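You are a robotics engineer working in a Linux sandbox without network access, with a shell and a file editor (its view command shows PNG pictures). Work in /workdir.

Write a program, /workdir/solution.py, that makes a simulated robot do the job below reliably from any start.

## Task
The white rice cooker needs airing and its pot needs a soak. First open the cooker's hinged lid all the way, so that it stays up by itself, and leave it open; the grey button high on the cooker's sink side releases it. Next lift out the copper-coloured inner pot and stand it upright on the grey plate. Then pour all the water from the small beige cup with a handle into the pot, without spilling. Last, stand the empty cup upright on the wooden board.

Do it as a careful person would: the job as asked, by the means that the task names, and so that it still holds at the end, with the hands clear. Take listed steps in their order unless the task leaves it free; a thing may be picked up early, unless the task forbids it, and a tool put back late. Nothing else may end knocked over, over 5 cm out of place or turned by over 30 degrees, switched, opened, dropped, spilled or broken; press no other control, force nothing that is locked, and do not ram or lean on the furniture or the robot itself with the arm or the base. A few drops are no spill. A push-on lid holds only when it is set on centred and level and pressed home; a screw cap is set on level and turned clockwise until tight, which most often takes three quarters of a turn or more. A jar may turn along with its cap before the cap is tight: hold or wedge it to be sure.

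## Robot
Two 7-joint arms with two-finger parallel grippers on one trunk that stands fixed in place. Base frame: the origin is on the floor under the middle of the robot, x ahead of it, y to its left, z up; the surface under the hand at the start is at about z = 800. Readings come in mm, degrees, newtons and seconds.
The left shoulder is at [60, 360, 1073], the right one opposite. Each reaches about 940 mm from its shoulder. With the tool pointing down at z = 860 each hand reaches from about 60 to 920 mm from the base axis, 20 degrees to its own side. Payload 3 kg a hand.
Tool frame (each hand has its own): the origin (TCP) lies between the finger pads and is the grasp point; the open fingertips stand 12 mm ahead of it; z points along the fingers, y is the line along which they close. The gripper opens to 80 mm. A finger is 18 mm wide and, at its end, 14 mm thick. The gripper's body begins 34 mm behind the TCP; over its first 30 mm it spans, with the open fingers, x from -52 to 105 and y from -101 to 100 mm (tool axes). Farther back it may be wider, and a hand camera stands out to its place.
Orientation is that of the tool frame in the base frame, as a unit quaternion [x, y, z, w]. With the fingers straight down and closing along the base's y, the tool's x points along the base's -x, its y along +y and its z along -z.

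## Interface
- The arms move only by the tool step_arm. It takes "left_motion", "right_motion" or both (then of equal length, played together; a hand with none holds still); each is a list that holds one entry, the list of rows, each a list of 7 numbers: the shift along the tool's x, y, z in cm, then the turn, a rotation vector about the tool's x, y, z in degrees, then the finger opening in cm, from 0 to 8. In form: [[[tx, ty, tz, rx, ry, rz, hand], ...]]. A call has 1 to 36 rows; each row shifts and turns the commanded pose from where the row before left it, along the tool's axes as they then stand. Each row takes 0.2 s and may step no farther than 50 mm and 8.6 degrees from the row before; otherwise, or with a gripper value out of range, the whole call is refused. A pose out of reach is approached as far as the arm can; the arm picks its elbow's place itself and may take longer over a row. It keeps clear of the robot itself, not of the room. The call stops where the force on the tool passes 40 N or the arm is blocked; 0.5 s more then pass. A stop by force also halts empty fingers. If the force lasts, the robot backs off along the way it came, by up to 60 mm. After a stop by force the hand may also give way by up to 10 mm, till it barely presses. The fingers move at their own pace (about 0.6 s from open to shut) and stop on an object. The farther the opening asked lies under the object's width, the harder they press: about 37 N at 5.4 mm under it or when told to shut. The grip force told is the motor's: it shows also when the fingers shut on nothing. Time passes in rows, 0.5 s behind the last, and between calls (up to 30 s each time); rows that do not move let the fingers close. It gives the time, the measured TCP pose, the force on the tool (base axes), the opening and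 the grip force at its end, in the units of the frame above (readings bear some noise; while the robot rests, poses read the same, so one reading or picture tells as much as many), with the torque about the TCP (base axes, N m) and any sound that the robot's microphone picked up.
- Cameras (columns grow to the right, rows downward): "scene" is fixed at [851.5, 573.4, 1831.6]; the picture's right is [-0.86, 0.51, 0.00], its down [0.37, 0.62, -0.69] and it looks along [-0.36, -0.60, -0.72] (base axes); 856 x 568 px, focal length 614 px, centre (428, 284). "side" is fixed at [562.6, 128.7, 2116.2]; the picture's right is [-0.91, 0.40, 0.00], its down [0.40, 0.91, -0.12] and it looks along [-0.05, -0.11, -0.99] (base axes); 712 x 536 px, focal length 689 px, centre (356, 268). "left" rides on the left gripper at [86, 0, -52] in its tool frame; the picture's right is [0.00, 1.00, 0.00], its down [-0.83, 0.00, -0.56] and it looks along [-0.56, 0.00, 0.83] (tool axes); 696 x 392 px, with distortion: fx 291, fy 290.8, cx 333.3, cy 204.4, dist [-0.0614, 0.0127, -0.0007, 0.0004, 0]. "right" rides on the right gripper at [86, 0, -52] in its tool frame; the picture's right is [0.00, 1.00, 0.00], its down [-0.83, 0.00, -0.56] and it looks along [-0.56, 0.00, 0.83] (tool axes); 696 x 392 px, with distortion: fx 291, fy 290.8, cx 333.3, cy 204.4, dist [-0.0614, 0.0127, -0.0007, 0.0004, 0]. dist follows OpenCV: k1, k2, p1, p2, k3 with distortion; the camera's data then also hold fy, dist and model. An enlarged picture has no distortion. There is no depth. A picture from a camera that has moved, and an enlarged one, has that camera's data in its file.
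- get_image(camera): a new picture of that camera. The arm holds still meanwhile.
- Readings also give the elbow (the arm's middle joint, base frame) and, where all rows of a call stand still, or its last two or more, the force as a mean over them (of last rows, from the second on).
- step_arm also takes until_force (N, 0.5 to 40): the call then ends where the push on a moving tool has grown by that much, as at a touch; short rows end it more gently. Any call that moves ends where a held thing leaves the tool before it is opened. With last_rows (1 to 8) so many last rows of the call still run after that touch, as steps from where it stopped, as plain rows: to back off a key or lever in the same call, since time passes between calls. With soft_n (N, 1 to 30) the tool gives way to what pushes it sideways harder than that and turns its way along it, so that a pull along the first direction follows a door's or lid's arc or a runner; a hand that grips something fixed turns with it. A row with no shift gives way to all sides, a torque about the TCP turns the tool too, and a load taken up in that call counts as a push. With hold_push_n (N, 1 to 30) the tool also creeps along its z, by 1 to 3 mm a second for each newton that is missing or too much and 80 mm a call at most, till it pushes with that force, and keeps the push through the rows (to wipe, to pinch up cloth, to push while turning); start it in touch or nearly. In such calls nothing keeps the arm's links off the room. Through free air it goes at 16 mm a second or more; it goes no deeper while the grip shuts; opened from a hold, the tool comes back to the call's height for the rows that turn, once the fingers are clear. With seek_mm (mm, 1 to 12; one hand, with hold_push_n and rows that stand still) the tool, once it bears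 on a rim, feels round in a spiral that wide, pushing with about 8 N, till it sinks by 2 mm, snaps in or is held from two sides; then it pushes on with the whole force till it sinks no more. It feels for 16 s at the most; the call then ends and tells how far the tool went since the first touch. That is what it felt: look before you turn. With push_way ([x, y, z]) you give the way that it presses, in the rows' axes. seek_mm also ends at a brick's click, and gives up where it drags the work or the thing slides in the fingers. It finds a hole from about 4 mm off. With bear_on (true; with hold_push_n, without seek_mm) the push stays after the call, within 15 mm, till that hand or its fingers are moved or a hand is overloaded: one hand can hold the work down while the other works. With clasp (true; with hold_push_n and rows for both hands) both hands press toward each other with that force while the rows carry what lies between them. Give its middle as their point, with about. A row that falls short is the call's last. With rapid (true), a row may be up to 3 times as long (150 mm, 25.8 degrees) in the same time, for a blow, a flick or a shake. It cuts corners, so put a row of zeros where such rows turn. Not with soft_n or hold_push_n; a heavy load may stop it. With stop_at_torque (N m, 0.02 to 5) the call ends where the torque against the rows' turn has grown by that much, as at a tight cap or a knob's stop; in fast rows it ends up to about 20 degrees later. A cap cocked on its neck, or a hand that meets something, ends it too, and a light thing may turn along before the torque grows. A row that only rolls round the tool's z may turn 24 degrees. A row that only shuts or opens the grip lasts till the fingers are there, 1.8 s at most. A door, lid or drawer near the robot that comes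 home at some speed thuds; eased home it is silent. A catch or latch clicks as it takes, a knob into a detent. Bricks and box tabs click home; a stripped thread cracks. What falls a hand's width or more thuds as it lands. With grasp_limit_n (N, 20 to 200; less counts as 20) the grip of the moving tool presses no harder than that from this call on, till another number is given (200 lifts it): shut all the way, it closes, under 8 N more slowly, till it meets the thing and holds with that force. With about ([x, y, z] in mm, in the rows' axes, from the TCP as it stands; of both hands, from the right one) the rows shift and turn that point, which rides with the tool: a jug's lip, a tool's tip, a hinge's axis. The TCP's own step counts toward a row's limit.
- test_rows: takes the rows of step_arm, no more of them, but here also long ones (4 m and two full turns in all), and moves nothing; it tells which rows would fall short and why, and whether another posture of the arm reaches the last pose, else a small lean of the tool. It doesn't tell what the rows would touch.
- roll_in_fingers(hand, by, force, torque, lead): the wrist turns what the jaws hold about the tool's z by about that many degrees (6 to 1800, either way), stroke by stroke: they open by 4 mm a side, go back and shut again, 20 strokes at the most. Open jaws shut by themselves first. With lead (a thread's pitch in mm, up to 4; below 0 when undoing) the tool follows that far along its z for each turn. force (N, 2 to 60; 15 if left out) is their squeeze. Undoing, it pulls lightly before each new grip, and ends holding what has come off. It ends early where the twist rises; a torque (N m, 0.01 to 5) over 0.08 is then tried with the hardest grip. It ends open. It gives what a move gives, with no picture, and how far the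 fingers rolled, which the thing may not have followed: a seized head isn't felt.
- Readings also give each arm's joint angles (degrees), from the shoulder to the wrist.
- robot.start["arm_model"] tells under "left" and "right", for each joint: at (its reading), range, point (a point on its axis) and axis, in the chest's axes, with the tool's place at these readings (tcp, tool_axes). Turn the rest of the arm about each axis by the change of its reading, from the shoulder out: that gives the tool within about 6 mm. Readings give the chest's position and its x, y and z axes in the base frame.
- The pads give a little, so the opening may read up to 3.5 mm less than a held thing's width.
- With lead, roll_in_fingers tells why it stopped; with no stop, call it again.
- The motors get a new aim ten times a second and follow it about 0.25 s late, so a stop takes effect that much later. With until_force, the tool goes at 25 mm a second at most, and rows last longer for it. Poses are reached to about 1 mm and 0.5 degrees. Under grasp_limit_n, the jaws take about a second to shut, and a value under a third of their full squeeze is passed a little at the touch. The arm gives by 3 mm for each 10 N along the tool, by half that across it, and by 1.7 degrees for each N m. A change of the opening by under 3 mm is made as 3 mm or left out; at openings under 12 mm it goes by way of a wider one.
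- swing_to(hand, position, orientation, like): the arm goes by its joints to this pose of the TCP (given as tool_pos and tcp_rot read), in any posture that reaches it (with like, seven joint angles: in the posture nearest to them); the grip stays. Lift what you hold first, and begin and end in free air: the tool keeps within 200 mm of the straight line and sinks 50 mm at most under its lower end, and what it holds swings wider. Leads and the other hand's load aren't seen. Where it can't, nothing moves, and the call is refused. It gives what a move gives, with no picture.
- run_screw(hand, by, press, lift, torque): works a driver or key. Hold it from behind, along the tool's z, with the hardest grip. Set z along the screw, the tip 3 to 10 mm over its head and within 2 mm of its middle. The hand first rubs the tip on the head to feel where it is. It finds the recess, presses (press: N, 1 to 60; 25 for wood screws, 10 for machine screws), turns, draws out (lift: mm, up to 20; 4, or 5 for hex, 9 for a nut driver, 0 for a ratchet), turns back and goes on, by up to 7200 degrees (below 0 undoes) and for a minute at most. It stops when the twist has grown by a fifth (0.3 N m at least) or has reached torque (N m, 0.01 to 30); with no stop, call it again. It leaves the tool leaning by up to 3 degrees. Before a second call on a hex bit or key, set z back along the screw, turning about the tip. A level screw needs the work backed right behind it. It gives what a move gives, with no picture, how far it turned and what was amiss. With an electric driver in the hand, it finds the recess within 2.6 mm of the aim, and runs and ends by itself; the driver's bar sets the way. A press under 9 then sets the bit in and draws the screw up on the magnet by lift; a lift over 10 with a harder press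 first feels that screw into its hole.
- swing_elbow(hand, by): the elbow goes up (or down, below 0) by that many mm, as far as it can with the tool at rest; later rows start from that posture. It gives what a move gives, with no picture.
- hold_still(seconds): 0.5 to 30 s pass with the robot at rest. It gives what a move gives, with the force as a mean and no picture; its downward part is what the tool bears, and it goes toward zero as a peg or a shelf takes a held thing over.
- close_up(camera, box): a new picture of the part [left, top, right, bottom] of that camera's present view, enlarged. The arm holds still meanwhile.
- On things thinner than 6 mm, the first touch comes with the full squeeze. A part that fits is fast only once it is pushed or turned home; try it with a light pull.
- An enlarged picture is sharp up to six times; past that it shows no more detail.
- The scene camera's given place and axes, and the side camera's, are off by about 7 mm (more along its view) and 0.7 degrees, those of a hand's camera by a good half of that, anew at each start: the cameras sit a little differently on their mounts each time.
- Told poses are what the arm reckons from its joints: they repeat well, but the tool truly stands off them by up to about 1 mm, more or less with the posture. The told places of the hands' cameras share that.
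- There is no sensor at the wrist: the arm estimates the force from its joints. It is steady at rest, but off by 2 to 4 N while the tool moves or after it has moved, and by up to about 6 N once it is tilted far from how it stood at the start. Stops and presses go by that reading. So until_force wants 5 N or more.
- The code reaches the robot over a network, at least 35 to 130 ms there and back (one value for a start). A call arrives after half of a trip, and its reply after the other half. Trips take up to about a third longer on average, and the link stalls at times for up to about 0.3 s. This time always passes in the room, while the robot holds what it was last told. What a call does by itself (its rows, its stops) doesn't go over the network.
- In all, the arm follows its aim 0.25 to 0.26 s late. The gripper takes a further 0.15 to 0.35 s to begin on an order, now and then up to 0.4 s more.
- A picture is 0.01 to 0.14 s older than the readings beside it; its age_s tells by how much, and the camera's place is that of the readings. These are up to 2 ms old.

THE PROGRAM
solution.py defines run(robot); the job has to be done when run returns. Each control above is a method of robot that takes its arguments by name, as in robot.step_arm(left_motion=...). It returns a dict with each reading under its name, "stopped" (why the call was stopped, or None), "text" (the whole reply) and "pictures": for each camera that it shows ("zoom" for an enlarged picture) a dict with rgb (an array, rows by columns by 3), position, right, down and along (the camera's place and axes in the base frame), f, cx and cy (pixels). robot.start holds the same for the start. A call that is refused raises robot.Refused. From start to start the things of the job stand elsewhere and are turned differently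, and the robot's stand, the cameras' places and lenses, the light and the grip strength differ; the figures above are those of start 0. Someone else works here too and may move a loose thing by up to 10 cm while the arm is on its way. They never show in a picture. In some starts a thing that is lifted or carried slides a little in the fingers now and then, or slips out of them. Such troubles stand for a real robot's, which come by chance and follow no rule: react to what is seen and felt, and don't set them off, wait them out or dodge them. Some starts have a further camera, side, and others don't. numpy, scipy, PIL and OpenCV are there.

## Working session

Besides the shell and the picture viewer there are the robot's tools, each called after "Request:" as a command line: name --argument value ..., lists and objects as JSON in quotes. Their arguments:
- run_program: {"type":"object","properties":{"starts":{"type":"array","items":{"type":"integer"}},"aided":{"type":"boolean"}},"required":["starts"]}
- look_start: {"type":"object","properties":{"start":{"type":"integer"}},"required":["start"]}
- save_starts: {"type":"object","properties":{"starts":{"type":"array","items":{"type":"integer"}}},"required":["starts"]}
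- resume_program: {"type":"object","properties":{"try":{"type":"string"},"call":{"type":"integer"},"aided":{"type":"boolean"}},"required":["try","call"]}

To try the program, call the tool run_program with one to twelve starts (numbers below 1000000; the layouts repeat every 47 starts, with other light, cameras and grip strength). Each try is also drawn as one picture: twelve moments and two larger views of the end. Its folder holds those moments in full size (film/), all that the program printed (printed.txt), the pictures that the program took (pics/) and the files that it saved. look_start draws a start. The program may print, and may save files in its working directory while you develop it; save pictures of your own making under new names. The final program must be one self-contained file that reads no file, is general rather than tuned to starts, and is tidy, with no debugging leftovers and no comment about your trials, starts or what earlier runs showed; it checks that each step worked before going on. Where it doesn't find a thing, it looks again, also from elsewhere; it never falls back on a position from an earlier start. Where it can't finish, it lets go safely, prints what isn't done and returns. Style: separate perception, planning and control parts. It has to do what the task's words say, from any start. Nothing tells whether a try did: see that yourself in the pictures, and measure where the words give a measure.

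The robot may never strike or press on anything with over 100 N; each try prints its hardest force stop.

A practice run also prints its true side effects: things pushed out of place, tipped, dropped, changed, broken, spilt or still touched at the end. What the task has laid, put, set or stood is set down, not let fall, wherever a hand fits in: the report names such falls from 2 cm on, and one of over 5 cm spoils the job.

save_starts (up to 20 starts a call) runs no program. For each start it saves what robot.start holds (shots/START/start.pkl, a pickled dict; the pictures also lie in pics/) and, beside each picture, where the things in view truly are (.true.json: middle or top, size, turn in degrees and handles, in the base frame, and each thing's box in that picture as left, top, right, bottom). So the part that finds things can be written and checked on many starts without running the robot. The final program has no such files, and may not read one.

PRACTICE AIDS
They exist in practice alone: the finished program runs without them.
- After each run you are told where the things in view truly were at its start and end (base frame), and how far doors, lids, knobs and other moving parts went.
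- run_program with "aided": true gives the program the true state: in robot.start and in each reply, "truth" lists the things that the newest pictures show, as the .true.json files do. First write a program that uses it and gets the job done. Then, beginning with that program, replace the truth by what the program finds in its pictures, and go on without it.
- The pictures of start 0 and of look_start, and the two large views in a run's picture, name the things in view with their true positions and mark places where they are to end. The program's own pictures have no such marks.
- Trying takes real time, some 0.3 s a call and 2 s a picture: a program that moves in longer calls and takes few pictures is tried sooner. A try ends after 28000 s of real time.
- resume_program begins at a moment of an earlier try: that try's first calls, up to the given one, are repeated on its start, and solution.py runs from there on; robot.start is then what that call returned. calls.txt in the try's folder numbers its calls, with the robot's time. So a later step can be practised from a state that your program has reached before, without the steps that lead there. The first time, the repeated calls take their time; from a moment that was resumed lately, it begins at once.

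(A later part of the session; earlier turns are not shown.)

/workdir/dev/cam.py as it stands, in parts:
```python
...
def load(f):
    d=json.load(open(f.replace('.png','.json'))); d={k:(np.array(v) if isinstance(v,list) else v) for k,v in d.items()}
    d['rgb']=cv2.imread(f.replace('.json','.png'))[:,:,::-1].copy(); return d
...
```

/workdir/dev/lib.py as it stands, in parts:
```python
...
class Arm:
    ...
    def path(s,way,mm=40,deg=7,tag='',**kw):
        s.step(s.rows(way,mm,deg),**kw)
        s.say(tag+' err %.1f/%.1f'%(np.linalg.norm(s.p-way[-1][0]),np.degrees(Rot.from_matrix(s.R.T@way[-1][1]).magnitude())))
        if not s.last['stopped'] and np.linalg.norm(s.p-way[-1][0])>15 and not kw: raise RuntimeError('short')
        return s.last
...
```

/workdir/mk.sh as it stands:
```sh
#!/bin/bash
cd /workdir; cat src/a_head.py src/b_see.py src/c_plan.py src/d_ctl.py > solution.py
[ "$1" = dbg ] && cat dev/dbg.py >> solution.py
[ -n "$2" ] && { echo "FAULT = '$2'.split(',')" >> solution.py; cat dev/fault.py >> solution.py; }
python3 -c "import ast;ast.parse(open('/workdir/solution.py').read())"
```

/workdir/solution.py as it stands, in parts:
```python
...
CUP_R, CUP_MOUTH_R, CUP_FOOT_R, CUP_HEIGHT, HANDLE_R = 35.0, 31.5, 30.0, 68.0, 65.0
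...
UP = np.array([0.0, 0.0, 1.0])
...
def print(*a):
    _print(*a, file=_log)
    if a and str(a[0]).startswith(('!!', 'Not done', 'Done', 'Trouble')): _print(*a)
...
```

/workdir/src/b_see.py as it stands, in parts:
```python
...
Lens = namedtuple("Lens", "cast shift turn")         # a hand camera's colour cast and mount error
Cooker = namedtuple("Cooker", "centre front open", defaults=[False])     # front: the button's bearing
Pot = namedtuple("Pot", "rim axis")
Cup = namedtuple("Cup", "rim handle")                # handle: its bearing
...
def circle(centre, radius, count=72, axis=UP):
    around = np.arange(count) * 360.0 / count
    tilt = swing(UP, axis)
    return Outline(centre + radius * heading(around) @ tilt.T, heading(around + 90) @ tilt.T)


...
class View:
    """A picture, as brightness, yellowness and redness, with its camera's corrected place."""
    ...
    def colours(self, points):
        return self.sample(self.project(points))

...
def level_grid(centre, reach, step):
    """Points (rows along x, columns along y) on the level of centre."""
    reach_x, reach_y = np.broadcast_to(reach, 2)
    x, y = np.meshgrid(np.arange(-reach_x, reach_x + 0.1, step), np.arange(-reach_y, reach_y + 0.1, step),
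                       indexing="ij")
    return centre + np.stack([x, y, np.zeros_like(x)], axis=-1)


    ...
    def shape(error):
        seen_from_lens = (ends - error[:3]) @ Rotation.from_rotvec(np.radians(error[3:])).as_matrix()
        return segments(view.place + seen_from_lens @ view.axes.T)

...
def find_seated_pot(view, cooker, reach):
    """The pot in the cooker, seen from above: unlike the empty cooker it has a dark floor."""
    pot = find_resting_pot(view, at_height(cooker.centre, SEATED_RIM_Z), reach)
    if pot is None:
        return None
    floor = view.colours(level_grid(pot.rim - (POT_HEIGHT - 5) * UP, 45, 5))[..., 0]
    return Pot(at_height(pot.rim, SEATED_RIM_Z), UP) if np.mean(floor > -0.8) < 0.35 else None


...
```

```bash
cd /workdir && python3 - <<'E'
p='src/b_see.py'; s=open(p).read()
a="if np.mean(floor > -0.8) < 0.35 else None"; b="if np.mean(floor > -0.5) < 0.5 else None"
assert a in s; open(p,'w').write(s.replace(a,b))
E
./mk.sh; cat > dev/t20.py <<'E'
import sys, glob, pickle, numpy as np
sys.path.insert(0,'/workdir')
from solution import *
def view(s):
    v=View(s['picture'],Lens(*s['lens']))
    b=np.unpackbits(s['blank'])[:v.colour[...,0].size].reshape(v.colour.shape[:2]).astype(bool); v.colour[b]=np.nan
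    return v
M=[];W=[];A=[]
for f in sorted(glob.glob('runs/0[234][0-9]_*/see_*.pkl')):
    if int(f[5:8])<27: continue
    n=f.split('/')[-1][7:-4]
    if n not in('find_resting_pot','find_held_pot','holds_water','find_lid_angle','find_seated_pot'): continue
    s=pickle.load(open(f,'rb')); r=s['result']
    if r is None:
        if n=='find_seated_pot':
            print(f[5:],find_seated_pot(view(s),Cooker(*s['args'][0][1]),130))
        continue
    v=view(s)
    if n=='holds_water':
        cup=Cup(*s['args'][0][1])
        W.append((float(np.nanmedian(v.colours(level_grid(cup.rim-55*UP,9,2))[...,0])-np.nanmedian(v.colours(circle(cup.rim,CUP_R-1.7).points)[:,0])),f[5:]))
    elif n=='find_lid_angle': A.append(r)
    else:
        pot=Pot(*r[1]); m=v.colours(np.vstack([circle(pot.rim,q,36,pot.axis).points for q in (75,92)]))[:,0]
        M.append((round(float(np.nanmedian(m)),2),f[5:]))
print(len(M),sorted(M)[-8:]); print(len(W),[(round(a,2),b[:12]) for a,b in sorted(W)[-6:]]); print(sorted(A))
E
python3 dev/t20.py
```

```text
044_start21/see_29_find_seated_pot.pkl None
044_start23/see_28_find_seated_pot.pkl None
044_start25/see_28_find_seated_pot.pkl None
044_start28/see_29_find_seated_pot.pkl None
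044_start47/see_28_find_seated_pot.pkl None
044_start59/see_31_find_seated_pot.pkl None
044_start61/see_29_find_seated_pot.pkl None
044_start64/see_30_find_seated_pot.pkl None
246 [(-1.11, '028_start60/see_31_find_resting_pot.pkl'), (-1.07, '027_start55/see_25_find_resting_pot.pkl'), (-1.05, '028_start57/see_29_find_resting_pot.pkl'), (-1.0, '028_start58/see_26_find_resting_pot.pkl'), (-0.98, '040_start23/see_35_find_resting_pot.pkl'), (-0.97, '044_start25/see_27_find_resting_pot.pkl'), (-0.91, '044_start23/see_27_find_resting_pot.pkl'), (-0.9, '030_start65/see_47_find_resting_pot.pkl')]
26 [(-0.91, '028_start61/'), (-0.86, '030_start66/'), (-0.86, '027_start102'), (-0.84, '044_start64/'), (-0.83, '029_start62/'), (-0.81, '044_start47/')]
[84.0, 84.0, 84.0, 84.0, 84.0, 85.0, 85.0, 85.0, 85.0, 85.0, 85.0, 86.0, 86.0, 86.0, 86.0, 86.0, 86.0, 86.0, 86.0, 86.0, 86.0, 86.0, 86.0, 86.0, 86.0, 86.0, 86.0, 87.0]
```

```bash
cd /workdir && ./mk.sh dbg
```

```text
(no output)
```

Request:
run_program --starts '[471,472,475,476,478,479,480,483,485,486,494,497]' --aided true

```text
start 471: the program ran to its end; ended at 193 s after 97 calls; force stops 0; side effects: none; picture: runs/045_start471/film.png
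truly, at the start (base frame, mm): rice cooker lid middle [767.0, 110.0, 1016.0], turned to 1.5 degrees (shut 0.0, open 86.0); side plate middle [337.0, 160.0, 810.0], turned 6.0 degrees; cup middle [362.0, -34.0, 834.0], turned -7.0 degrees; wooden board middle [485.0, -324.0, 806.0], turned -12.0 degrees
truly, at the end (base frame, mm): rice cooker lid middle [789.0, -29.0, 1121.0], turned to 86.0 degrees (shut 0.0, open 86.0); inner pot middle [334.0, 160.0, 871.0], turned 116.0 degrees; side plate middle [337.0, 160.0, 810.0], turned 5.0 degrees; cup middle [496.0, -316.0, 846.0], turned 25.0 degrees; wooden board middle [485.0, -324.0, 806.0], turned -12.0 degrees
truly, parts that move: rice cooker lid turns from 0 (shut) to 86 (open) degrees: 1.5 at the start, 1.5 to 86 on the way, 86 at the end; lid release button slides from 0 (shut) to 5 (open) mm: -0 at the start, -0 to 5 on the way, -0 at the end; cook lever slides from 0 (shut) to 14 (open) mm: -0 at the start, -0 to -0 on the way, -0 at the end; tap knob turns from 0 (shut) to 180 (open) degrees: 0 at the start, 0 to 0 on the way, 0 at the end; soap pump slides from 0 (shut) to 16 (open) mm: -0 at the start, -0 to -0 on the way, -0 at the end; right soap box clip turns from 0 (shut) to 90 (open) degrees: 60 at the start, 60 to 60 on the way, 60 at the end; stove knob turns from 0 (shut) to 160 (open) degrees: 0 at the start, 0 to 0 on the way, 0 at the end; pot sensor slides from 0 (shut) to 5 (open) mm: -0 at the start, -0 to -0 on the way, -0 at the end
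Done.

start 472: the program ran to its end; ended at 207 s after 103 calls; force stops 0; side effects: none; picture: runs/045_start472/film.png
truly, at the start (base frame, mm): rice cooker lid middle [767.0, 110.0, 1016.0], turned to 1.5 degrees (shut 0.0, open 86.0); side plate middle [321.0, 306.0, 810.0], turned 148.0 degrees; cup middle [293.0, -165.0, 834.0], turned 128.0 degrees; wooden board middle [581.0, -299.0, 806.0], turned 112.0 degrees
truly, at the end (base frame, mm): rice cooker lid middle [787.0, -28.0, 1121.0], turned to 86.0 degrees (shut 0.0, open 86.0); inner pot middle [319.0, 304.0, 871.0], turned 116.0 degrees; side plate middle [322.0, 305.0, 810.0], turned 147.0 degrees; cup middle [592.0, -291.0, 846.0], turned 18.0 degrees; wooden board middle [581.0, -299.0, 806.0], turned 112.0 degrees
truly, parts that move: rice cooker lid turns from 0 (shut) to 86 (open) degrees: 1.5 at the start, 1.5 to 86 on the way, 86 at the end; lid release button slides from 0 (shut) to 5 (open) mm: -0 at the start, -0 to 4.4 on the way, -0 at the end; cook lever slides from 0 (shut) to 14 (open) mm: -0 at the start, -0 to -0 on the way, -0 at the end; tap knob turns from 0 (shut) to 180 (open) degrees: 0 at the start, 0 to 0 on the way, 0 at the end; soap pump slides from 0 (shut) to 16 (open) mm: -0 at the start, -0 to -0 on the way, -0 at the end; right soap box clip turns from 0 (shut) to 90 (open) degrees: 60 at the start, 60 to 60 on the way, 60 at the end; stove knob turns from 0 (shut) to 160 (open) degrees: 0 at the start, 0 to 0 on the way, 0 at the end
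!! MISSED 22 find_resting_pot
Done.

start 475: the program ran to its end; ended at 203 s after 105 calls; force stops 0; side effects: none; picture: runs/045_start475/film.png
truly, at the start (base frame, mm): rice cooker lid middle [767.0, 110.0, 1016.0], turned to 1.5 degrees (shut 0.0, open 86.0); side plate middle [327.0, 201.0, 810.0], turned 58.0 degrees; cup middle [268.0, -155.0, 834.0], turned -27.0 degrees; wooden board middle [519.0, -241.0, 806.0], turned 7.0 degrees; rice paddle middle [826.0, -232.0, 1054.0], turned 90.0 degrees
truly, at the end (base frame, mm): rice cooker lid middle [789.0, -28.0, 1121.0], turned to 86.0 degrees (shut 0.0, open 86.0); inner pot middle [326.0, 198.0, 870.0], turned 116.0 degrees; side plate middle [328.0, 201.0, 810.0], turned 56.0 degrees; cup middle [509.0, -257.0, 846.0], turned -92.0 degrees; wooden board middle [519.0, -241.0, 806.0], turned 7.0 degrees
truly, parts that move: rice cooker lid turns from 0 (shut) to 86 (open) degrees: 1.5 at the start, 1.5 to 86 on the way, 86 at the end; lid release button slides from 0 (shut) to 5 (open) mm: -0 at the start, -0 to 5 on the way, -0 at the end; cook lever slides from 0 (shut) to 14 (open) mm: -0 at the start, -0 to -0 on the way, -0 at the end; tap knob turns from 0 (shut) to 180 (open) degrees: 0 at the start, 0 to 0 on the way, 0 at the end; soap pump slides from 0 (shut) to 16 (open) mm: -0 at the start, -0 to -0 on the way, -0 at the end; right soap box clip turns from 0 (shut) to 90 (open) degrees: 60 at the start, 60 to 60 on the way, 60 at the end; stove knob turns from 0 (shut) to 160 (open) degrees: 0 at the start, 0 to 0 on the way, 0 at the end; pot sensor slides from 0 (shut) to 5 (open) mm: -0 at the start, -0 to -0 on the way, -0 at the end
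Trouble: the pot slipped out of the left hand.
Done.

start 476: the program ran to its end; ended at 189 s after 97 calls; force stops 0; side effects: none; picture: runs/045_start476/film.png
truly, at the start (base frame, mm): rice cooker lid middle [817.0, 110.0, 1016.0], turned to 1.5 degrees (shut 0.0, open 86.0); side plate middle [380.0, 95.0, 810.0], turned -98.0 degrees; cup middle [356.0, -216.0, 834.0], turned 166.0 degrees; wooden board middle [556.0, -371.0, 806.0], turned -175.0 degrees
truly, at the end (base frame, mm): rice cooker lid middle [839.0, -28.0, 1121.0], turned to 86.0 degrees (shut 0.0, open 86.0); inner pot middle [379.0, 91.0, 870.0], turned -154.0 degrees; side plate middle [380.0, 93.0, 810.0], turned -98.0 degrees; cup middle [567.0, -379.0, 846.0], turned -21.0 degrees; wooden board middle [556.0, -371.0, 806.0], turned -175.0 degrees
truly, parts that move: rice cooker lid turns from 0 (shut) to 86 (open) degrees: 1.5 at the start, 1.5 to 86 on the way, 86 at the end; lid release button slides from 0 (shut) to 5 (open) mm: -0 at the start, -0 to 5 on the way, -0 at the end; cook lever slides from 0 (shut) to 14 (open) mm: -0 at the start, -0 to -0 on the way, -0 at the end; tap knob turns from 0 (shut) to 180 (open) degrees: 0 at the start, 0 to 0 on the way, 0 at the end; soap pump slides from 0 (shut) to 16 (open) mm: -0 at the start, -0 to -0 on the way, -0 at the end; right soap box clip turns from 0 (shut) to 90 (open) degrees: 60 at the start, 60 to 60 on the way, 60 at the end; stove knob turns from 0 (shut) to 160 (open) degrees: 0 at the start, 0 to 0 on the way, 0 at the end; pot sensor slides from 0 (shut) to 5 (open) mm: -0 at the start, -0 to -0 on the way, -0 at the end
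Done.

start 478: the program ran to its end; ended at 193 s after 105 calls; force stops 0; side effects: none; picture: runs/045_start478/film.png
truly, at the start (base frame, mm): rice cooker lid middle [767.0, 60.0, 1016.0], turned to 1.5 degrees (shut 0.0, open 86.0); side plate middle [308.0, 109.0, 810.0], turned -7.0 degrees; cup middle [271.0, -107.0, 834.0], turned 24.0 degrees; wooden board middle [560.0, -392.0, 806.0], turned -141.0 degrees
truly, at the end (base frame, mm): rice cooker lid middle [789.0, -79.0, 1121.0], turned to 86.0 degrees (shut 0.0, open 86.0); inner pot middle [310.0, 107.0, 871.0], turned -19.0 degrees; side plate middle [307.0, 108.0, 810.0], turned -5.0 degrees; cup middle [558.0, -406.0, 846.0], turned -104.0 degrees; wooden board middle [560.0, -392.0, 806.0], turned -141.0 degrees
truly, parts that move: rice cooker lid turns from 0 (shut) to 86 (open) degrees: 1.5 at the start, 1.5 to 86 on the way, 86 at the end; lid release button slides from 0 (shut) to 5 (open) mm: -0 at the start, -0 to 5 on the way, -0 at the end; cook lever slides from 0 (shut) to 14 (open) mm: -0 at the start, -0 to -0 on the way, -0 at the end; tap knob turns from 0 (shut) to 180 (open) degrees: 0 at the start, 0 to 0 on the way, 0 at the end; soap pump slides from 0 (shut) to 16 (open) mm: -0 at the start, -0 to -0 on the way, -0 at the end; right soap box clip turns from 0 (shut) to 90 (open) degrees: 60 at the start, 60 to 60 on the way, 60 at the end; stove knob turns from 0 (shut) to 160 (open) degrees: 0 at the start, 0 to 0 on the way, 0 at the end; pot sensor slides from 0 (shut) to 5 (open) mm: -0 at the start, -0 to -0 on the way, -0 at the end
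Done.

start 479: the program ran to its end; ended at 221 s after 110 calls; force stops 0; side effects: none; picture: runs/045_start479/film.png
truly, at the start (base frame, mm): rice cooker lid middle [767.0, 110.0, 1016.0], turned to 1.5 degrees (shut 0.0, open 86.0); side plate middle [326.0, 321.0, 810.0], turned 166.0 degrees; cup middle [369.0, -77.0, 834.0], turned -9.0 degrees; wooden board middle [547.0, -323.0, 806.0], turned 170.0 degrees
truly, at the end (base frame, mm): rice cooker lid middle [789.0, -29.0, 1121.0], turned to 86.0 degrees (shut 0.0, open 86.0); inner pot middle [325.0, 321.0, 871.0], turned 132.0 degrees; side plate middle [327.0, 321.0, 810.0], turned 166.0 degrees; cup middle [526.0, -331.0, 846.0], turned -163.0 degrees; wooden board middle [547.0, -323.0, 806.0], turned 170.0 degrees
truly, parts that move: rice cooker lid turns from 0 (shut) to 86 (open) degrees: 1.5 at the start, 1.5 to 86 on the way, 86 at the end; lid release button slides from 0 (shut) to 5 (open) mm: -0 at the start, -0 to 4.1 on the way, -0 at the end; cook lever slides from 0 (shut) to 14 (open) mm: -0 at the start, -0 to -0 on the way, -0 at the end; tap knob turns from 0 (shut) to 180 (open) degrees: 0 at the start, 0 to 0 on the way, 0 at the end; soap pump slides from 0 (shut) to 16 (open) mm: -0 at the start, -0 to -0 on the way, -0 at the end; right soap box clip turns from 0 (shut) to 90 (open) degrees: 60 at the start, 60 to 60 on the way, 60 at the end; stove knob turns from 0 (shut) to 160 (open) degrees: 0 at the start, 0 to 0 on the way, 0 at the end; pot sensor slides from 0 (shut) to 5 (open) mm: -0 at the start, -0 to -0 on the way, -0 at the end
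Trouble: the pot slipped out of the left hand.
!! MISSED 23 find_resting_pot
Done.

start 480: the program ran to its end; ended at 194 s after 97 calls; force stops 0; side effects: none; picture: runs/045_start480/film.png
truly, at the start (base frame, mm): rice cooker lid middle [767.0, 110.0, 1016.0], turned to 1.5 degrees (shut 0.0, open 86.0); side plate middle [355.0, 180.0, 810.0], turned -90.0 degrees; cup middle [399.0, -276.0, 834.0], turned 136.0 degrees; wooden board middle [580.0, -339.0, 809.0], turned -82.0 degrees
truly, at the end (base frame, mm): rice cooker lid middle [789.0, -29.0, 1121.0], turned to 86.0 degrees (shut 0.0, open 86.0); inner pot middle [354.0, 180.0, 870.0], turned 117.0 degrees; side plate middle [355.0, 180.0, 810.0], turned -90.0 degrees; cup middle [597.0, -345.0, 849.0], turned -31.0 degrees; wooden board middle [580.0, -339.0, 809.0], turned -82.0 degrees
truly, parts that move: rice cooker lid turns from 0 (shut) to 86 (open) degrees: 1.5 at the start, 1.5 to 86 on the way, 86 at the end; lid release button slides from 0 (shut) to 5 (open) mm: -0 at the start, -0 to 5 on the way, -0 at the end; cook lever slides from 0 (shut) to 14 (open) mm: -0 at the start, -0 to -0 on the way, -0 at the end; tap knob turns from 0 (shut) to 180 (open) degrees: 0 at the start, 0 to 0 on the way, 0 at the end; soap pump slides from 0 (shut) to 16 (open) mm: -0 at the start, -0 to -0 on the way, -0 at the end; right soap box clip turns from 0 (shut) to 90 (open) degrees: 60 at the start, 60 to 60 on the way, 60 at the end; stove knob turns from 0 (shut) to 160 (open) degrees: 0 at the start, 0 to 0 on the way, 0 at the end; pot sensor slides from 0 (shut) to 5 (open) mm: -0 at the start, -0 to -0 on the way, -0 at the end
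Done.

start 483: the program ran to its end; ended at 198 s after 99 calls; force stops 0; side effects: none; picture: runs/045_start483/film.png
truly, at the start (base frame, mm): rice cooker lid middle [817.0, 110.0, 1016.0], turned to 1.5 degrees (shut 0.0, open 86.0); side plate middle [417.0, 312.0, 810.0], turned -2.0 degrees; cup middle [333.0, 111.0, 834.0], turned 65.0 degrees; wooden board middle [592.0, -276.0, 806.0], turned 43.0 degrees
truly, at the end (base frame, mm): rice cooker lid middle [839.0, -29.0, 1121.0], turned to 86.0 degrees (shut 0.0, open 86.0); inner pot middle [414.0, 310.0, 871.0], turned 132.0 degrees; side plate middle [417.0, 310.0, 810.0], turned -3.0 degrees; cup middle [587.0, -266.0, 846.0], turned 105.0 degrees; wooden board middle [592.0, -276.0, 806.0], turned 43.0 degrees
truly, parts that move: rice cooker lid turns from 0 (shut) to 86 (open) degrees: 1.5 at the start, 1.5 to 86 on the way, 86 at the end; lid release button slides from 0 (shut) to 5 (open) mm: -0 at the start, -0 to 4.8 on the way, -0 at the end; cook lever slides from 0 (shut) to 14 (open) mm: -0 at the start, -0 to -0 on the way, -0 at the end; tap knob turns from 0 (shut) to 180 (open) degrees: 0 at the start, 0 to 0 on the way, 0 at the end; soap pump slides from 0 (shut) to 16 (open) mm: -0 at the start, -0 to -0 on the way, -0 at the end; right soap box clip turns from 0 (shut) to 90 (open) degrees: 60 at the start, 60 to 60 on the way, 60 at the end; stove knob turns from 0 (shut) to 160 (open) degrees: 0 at the start, 0 to 0 on the way, 0 at the end
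Done.

start 485: the program ran to its end; ended at 214 s after 100 calls; force stops 0; side effects: none; picture: runs/045_start485/film.png
truly, at the start (base frame, mm): rice cooker lid middle [817.0, 110.0, 1016.0], turned to 1.5 degrees (shut 0.0, open 86.0); side plate middle [453.0, 368.0, 810.0], turned 170.0 degrees; cup middle [444.0, -293.0, 834.0], turned 9.0 degrees; wooden board middle [623.0, -293.0, 806.0], turned -91.0 degrees
truly, at the end (base frame, mm): rice cooker lid middle [839.0, -29.0, 1121.0], turned to 86.0 degrees (shut 0.0, open 86.0); inner pot middle [453.0, 368.0, 870.0], turned 132.0 degrees; side plate middle [453.0, 367.0, 810.0], turned 168.0 degrees; cup middle [621.0, -308.0, 846.0], turned -107.0 degrees; wooden board middle [623.0, -293.0, 806.0], turned -91.0 degrees
truly, parts that move: rice cooker lid turns from 0 (shut) to 86 (open) degrees: 1.5 at the start, 1.5 to 86 on the way, 86 at the end; lid release button slides from 0 (shut) to 5 (open) mm: -0 at the start, -0 to 5 on the way, -0 at the end; cook lever slides from 0 (shut) to 14 (open) mm: -0 at the start, -0 to -0 on the way, -0 at the end; tap knob turns from 0 (shut) to 180 (open) degrees: 0 at the start, 0 to 0 on the way, 0 at the end; soap pump slides from 0 (shut) to 16 (open) mm: -0 at the start, -0 to -0 on the way, -0 at the end; right soap box clip turns from 0 (shut) to 90 (open) degrees: 60 at the start, 60 to 60 on the way, 60 at the end; stove knob turns from 0 (shut) to 160 (open) degrees: 0 at the start, 0 to 0 on the way, 0 at the end; pot sensor slides from 0 (shut) to 5 (open) mm: -0 at the start, -0 to -0 on the way, -0 at the end
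Done.

start 486: the program ran to its end; ended at 195 s after 103 calls; force stops 0; side effects: none; picture: runs/045_start486/film.png
truly, at the start (base frame, mm): rice cooker lid middle [767.0, 160.0, 1016.0], turned to 1.5 degrees (shut 0.0, open 86.0); side plate middle [334.0, 143.0, 810.0], turned -6.0 degrees; cup middle [299.0, -38.0, 834.0], turned 13.0 degrees; wooden board middle [551.0, -291.0, 809.0], turned 120.0 degrees
truly, at the end (base frame, mm): rice cooker lid middle [789.0, 21.0, 1121.0], turned to 86.0 degrees (shut 0.0, open 86.0); inner pot middle [327.0, 145.0, 871.0], turned 102.0 degrees; side plate middle [333.0, 142.0, 810.0], turned -8.0 degrees; cup middle [567.0, -287.0, 849.0], turned 21.0 degrees; wooden board middle [551.0, -291.0, 809.0], turned 120.0 degrees
truly, parts that move: rice cooker lid turns from 0 (shut) to 86 (open) degrees: 1.5 at the start, 1.5 to 86 on the way, 86 at the end; lid release button slides from 0 (shut) to 5 (open) mm: -0 at the start, -0 to 5 on the way, -0 at the end; cook lever slides from 0 (shut) to 14 (open) mm: -0 at the start, -0 to -0 on the way, -0 at the end; tap knob turns from 0 (shut) to 180 (open) degrees: 0 at the start, 0 to 0 on the way, 0 at the end; soap pump slides from 0 (shut) to 16 (open) mm: -0 at the start, -0 to -0 on the way, -0 at the end; right soap box clip turns from 0 (shut) to 90 (open) degrees: 60 at the start, 60 to 60 on the way, 60 at the end; stove knob turns from 0 (shut) to 160 (open) degrees: 0 at the start, 0 to 0 on the way, 0 at the end
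!! MISSED 22 find_resting_pot
Done.

start 494: the program ran to its end; ended at 204 s after 99 calls; force stops 0; side effects: none; picture: runs/045_start494/film.png
truly, at the start (base frame, mm): rice cooker lid middle [767.0, 160.0, 1016.0], turned to 1.5 degrees (shut 0.0, open 86.0); side plate middle [342.0, 272.0, 810.0], turned -13.0 degrees; cup middle [381.0, -7.0, 834.0], turned -98.0 degrees; wooden board middle [555.0, -297.0, 809.0], turned -55.0 degrees
truly, at the end (base frame, mm): rice cooker lid middle [789.0, 21.0, 1121.0], turned to 86.0 degrees (shut 0.0, open 86.0); inner pot middle [343.0, 280.0, 871.0], turned 117.0 degrees; side plate middle [342.0, 272.0, 810.0], turned -13.0 degrees; cup middle [559.0, -276.0, 849.0], turned 97.0 degrees; wooden board middle [555.0, -297.0, 809.0], turned -55.0 degrees
truly, parts that move: rice cooker lid turns from 0 (shut) to 86 (open) degrees: 1.5 at the start, 1.5 to 86 on the way, 86 at the end; lid release button slides from 0 (shut) to 5 (open) mm: -0 at the start, -0 to 3 on the way, -0 at the end; cook lever slides from 0 (shut) to 14 (open) mm: -0 at the start, -0 to -0 on the way, -0 at the end; tap knob turns from 0 (shut) to 180 (open) degrees: 0 at the start, 0 to 0 on the way, 0 at the end; soap pump slides from 0 (shut) to 16 (open) mm: -0 at the start, -0 to -0 on the way, -0 at the end; right soap box clip turns from 0 (shut) to 90 (open) degrees: 60 at the start, 60 to 60 on the way, 60 at the end; stove knob turns from 0 (shut) to 160 (open) degrees: 0 at the start, 0 to 0 on the way, 0 at the end; pot sensor slides from 0 (shut) to 5 (open) mm: -0 at the start, -0 to -0 on the way, -0 at the end
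Done.

start 497: the program ran to its end; ended at 198 s after 102 calls; force stops 0; side effects: none; picture: runs/045_start497/film.png
truly, at the start (base frame, mm): rice cooker lid middle [767.0, 160.0, 1016.0], turned to 1.5 degrees (shut 0.0, open 86.0); side plate middle [312.0, 274.0, 810.0], turned 105.0 degrees; cup middle [268.0, 77.0, 834.0], turned -66.0 degrees; wooden board middle [563.0, -248.0, 806.0], turned 132.0 degrees
truly, at the end (base frame, mm): rice cooker lid middle [789.0, 21.0, 1121.0], turned to 86.0 degrees (shut 0.0, open 86.0); inner pot middle [309.0, 279.0, 871.0], turned 117.0 degrees; side plate middle [312.0, 274.0, 810.0], turned 105.0 degrees; cup middle [557.0, -262.0, 846.0], turned -108.0 degrees; wooden board middle [563.0, -248.0, 806.0], turned 132.0 degrees
truly, parts that move: rice cooker lid turns from 0 (shut) to 86 (open) degrees: 1.5 at the start, 1.5 to 86 on the way, 86 at the end; lid release button slides from 0 (shut) to 5 (open) mm: -0 at the start, -0 to 5 on the way, -0 at the end; cook lever slides from 0 (shut) to 14 (open) mm: -0 at the start, -0 to -0 on the way, -0 at the end; tap knob turns from 0 (shut) to 180 (open) degrees: 0 at the start, 0 to 0 on the way, 0 at the end; soap pump slides from 0 (shut) to 16 (open) mm: -0 at the start, -0 to -0 on the way, -0 at the end; right soap box clip turns from 0 (shut) to 90 (open) degrees: 60 at the start, 60 to 60 on the way, 60 at the end; stove knob turns from 0 (shut) to 160 (open) degrees: 0 at the start, 0 to 0 on the way, 0 at the end; pot sensor slides from 0 (shut) to 5 (open) mm: -0 at the start, -0 to -0 on the way, -0 at the end
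!! MISSED 22 find_resting_pot
Done.
```

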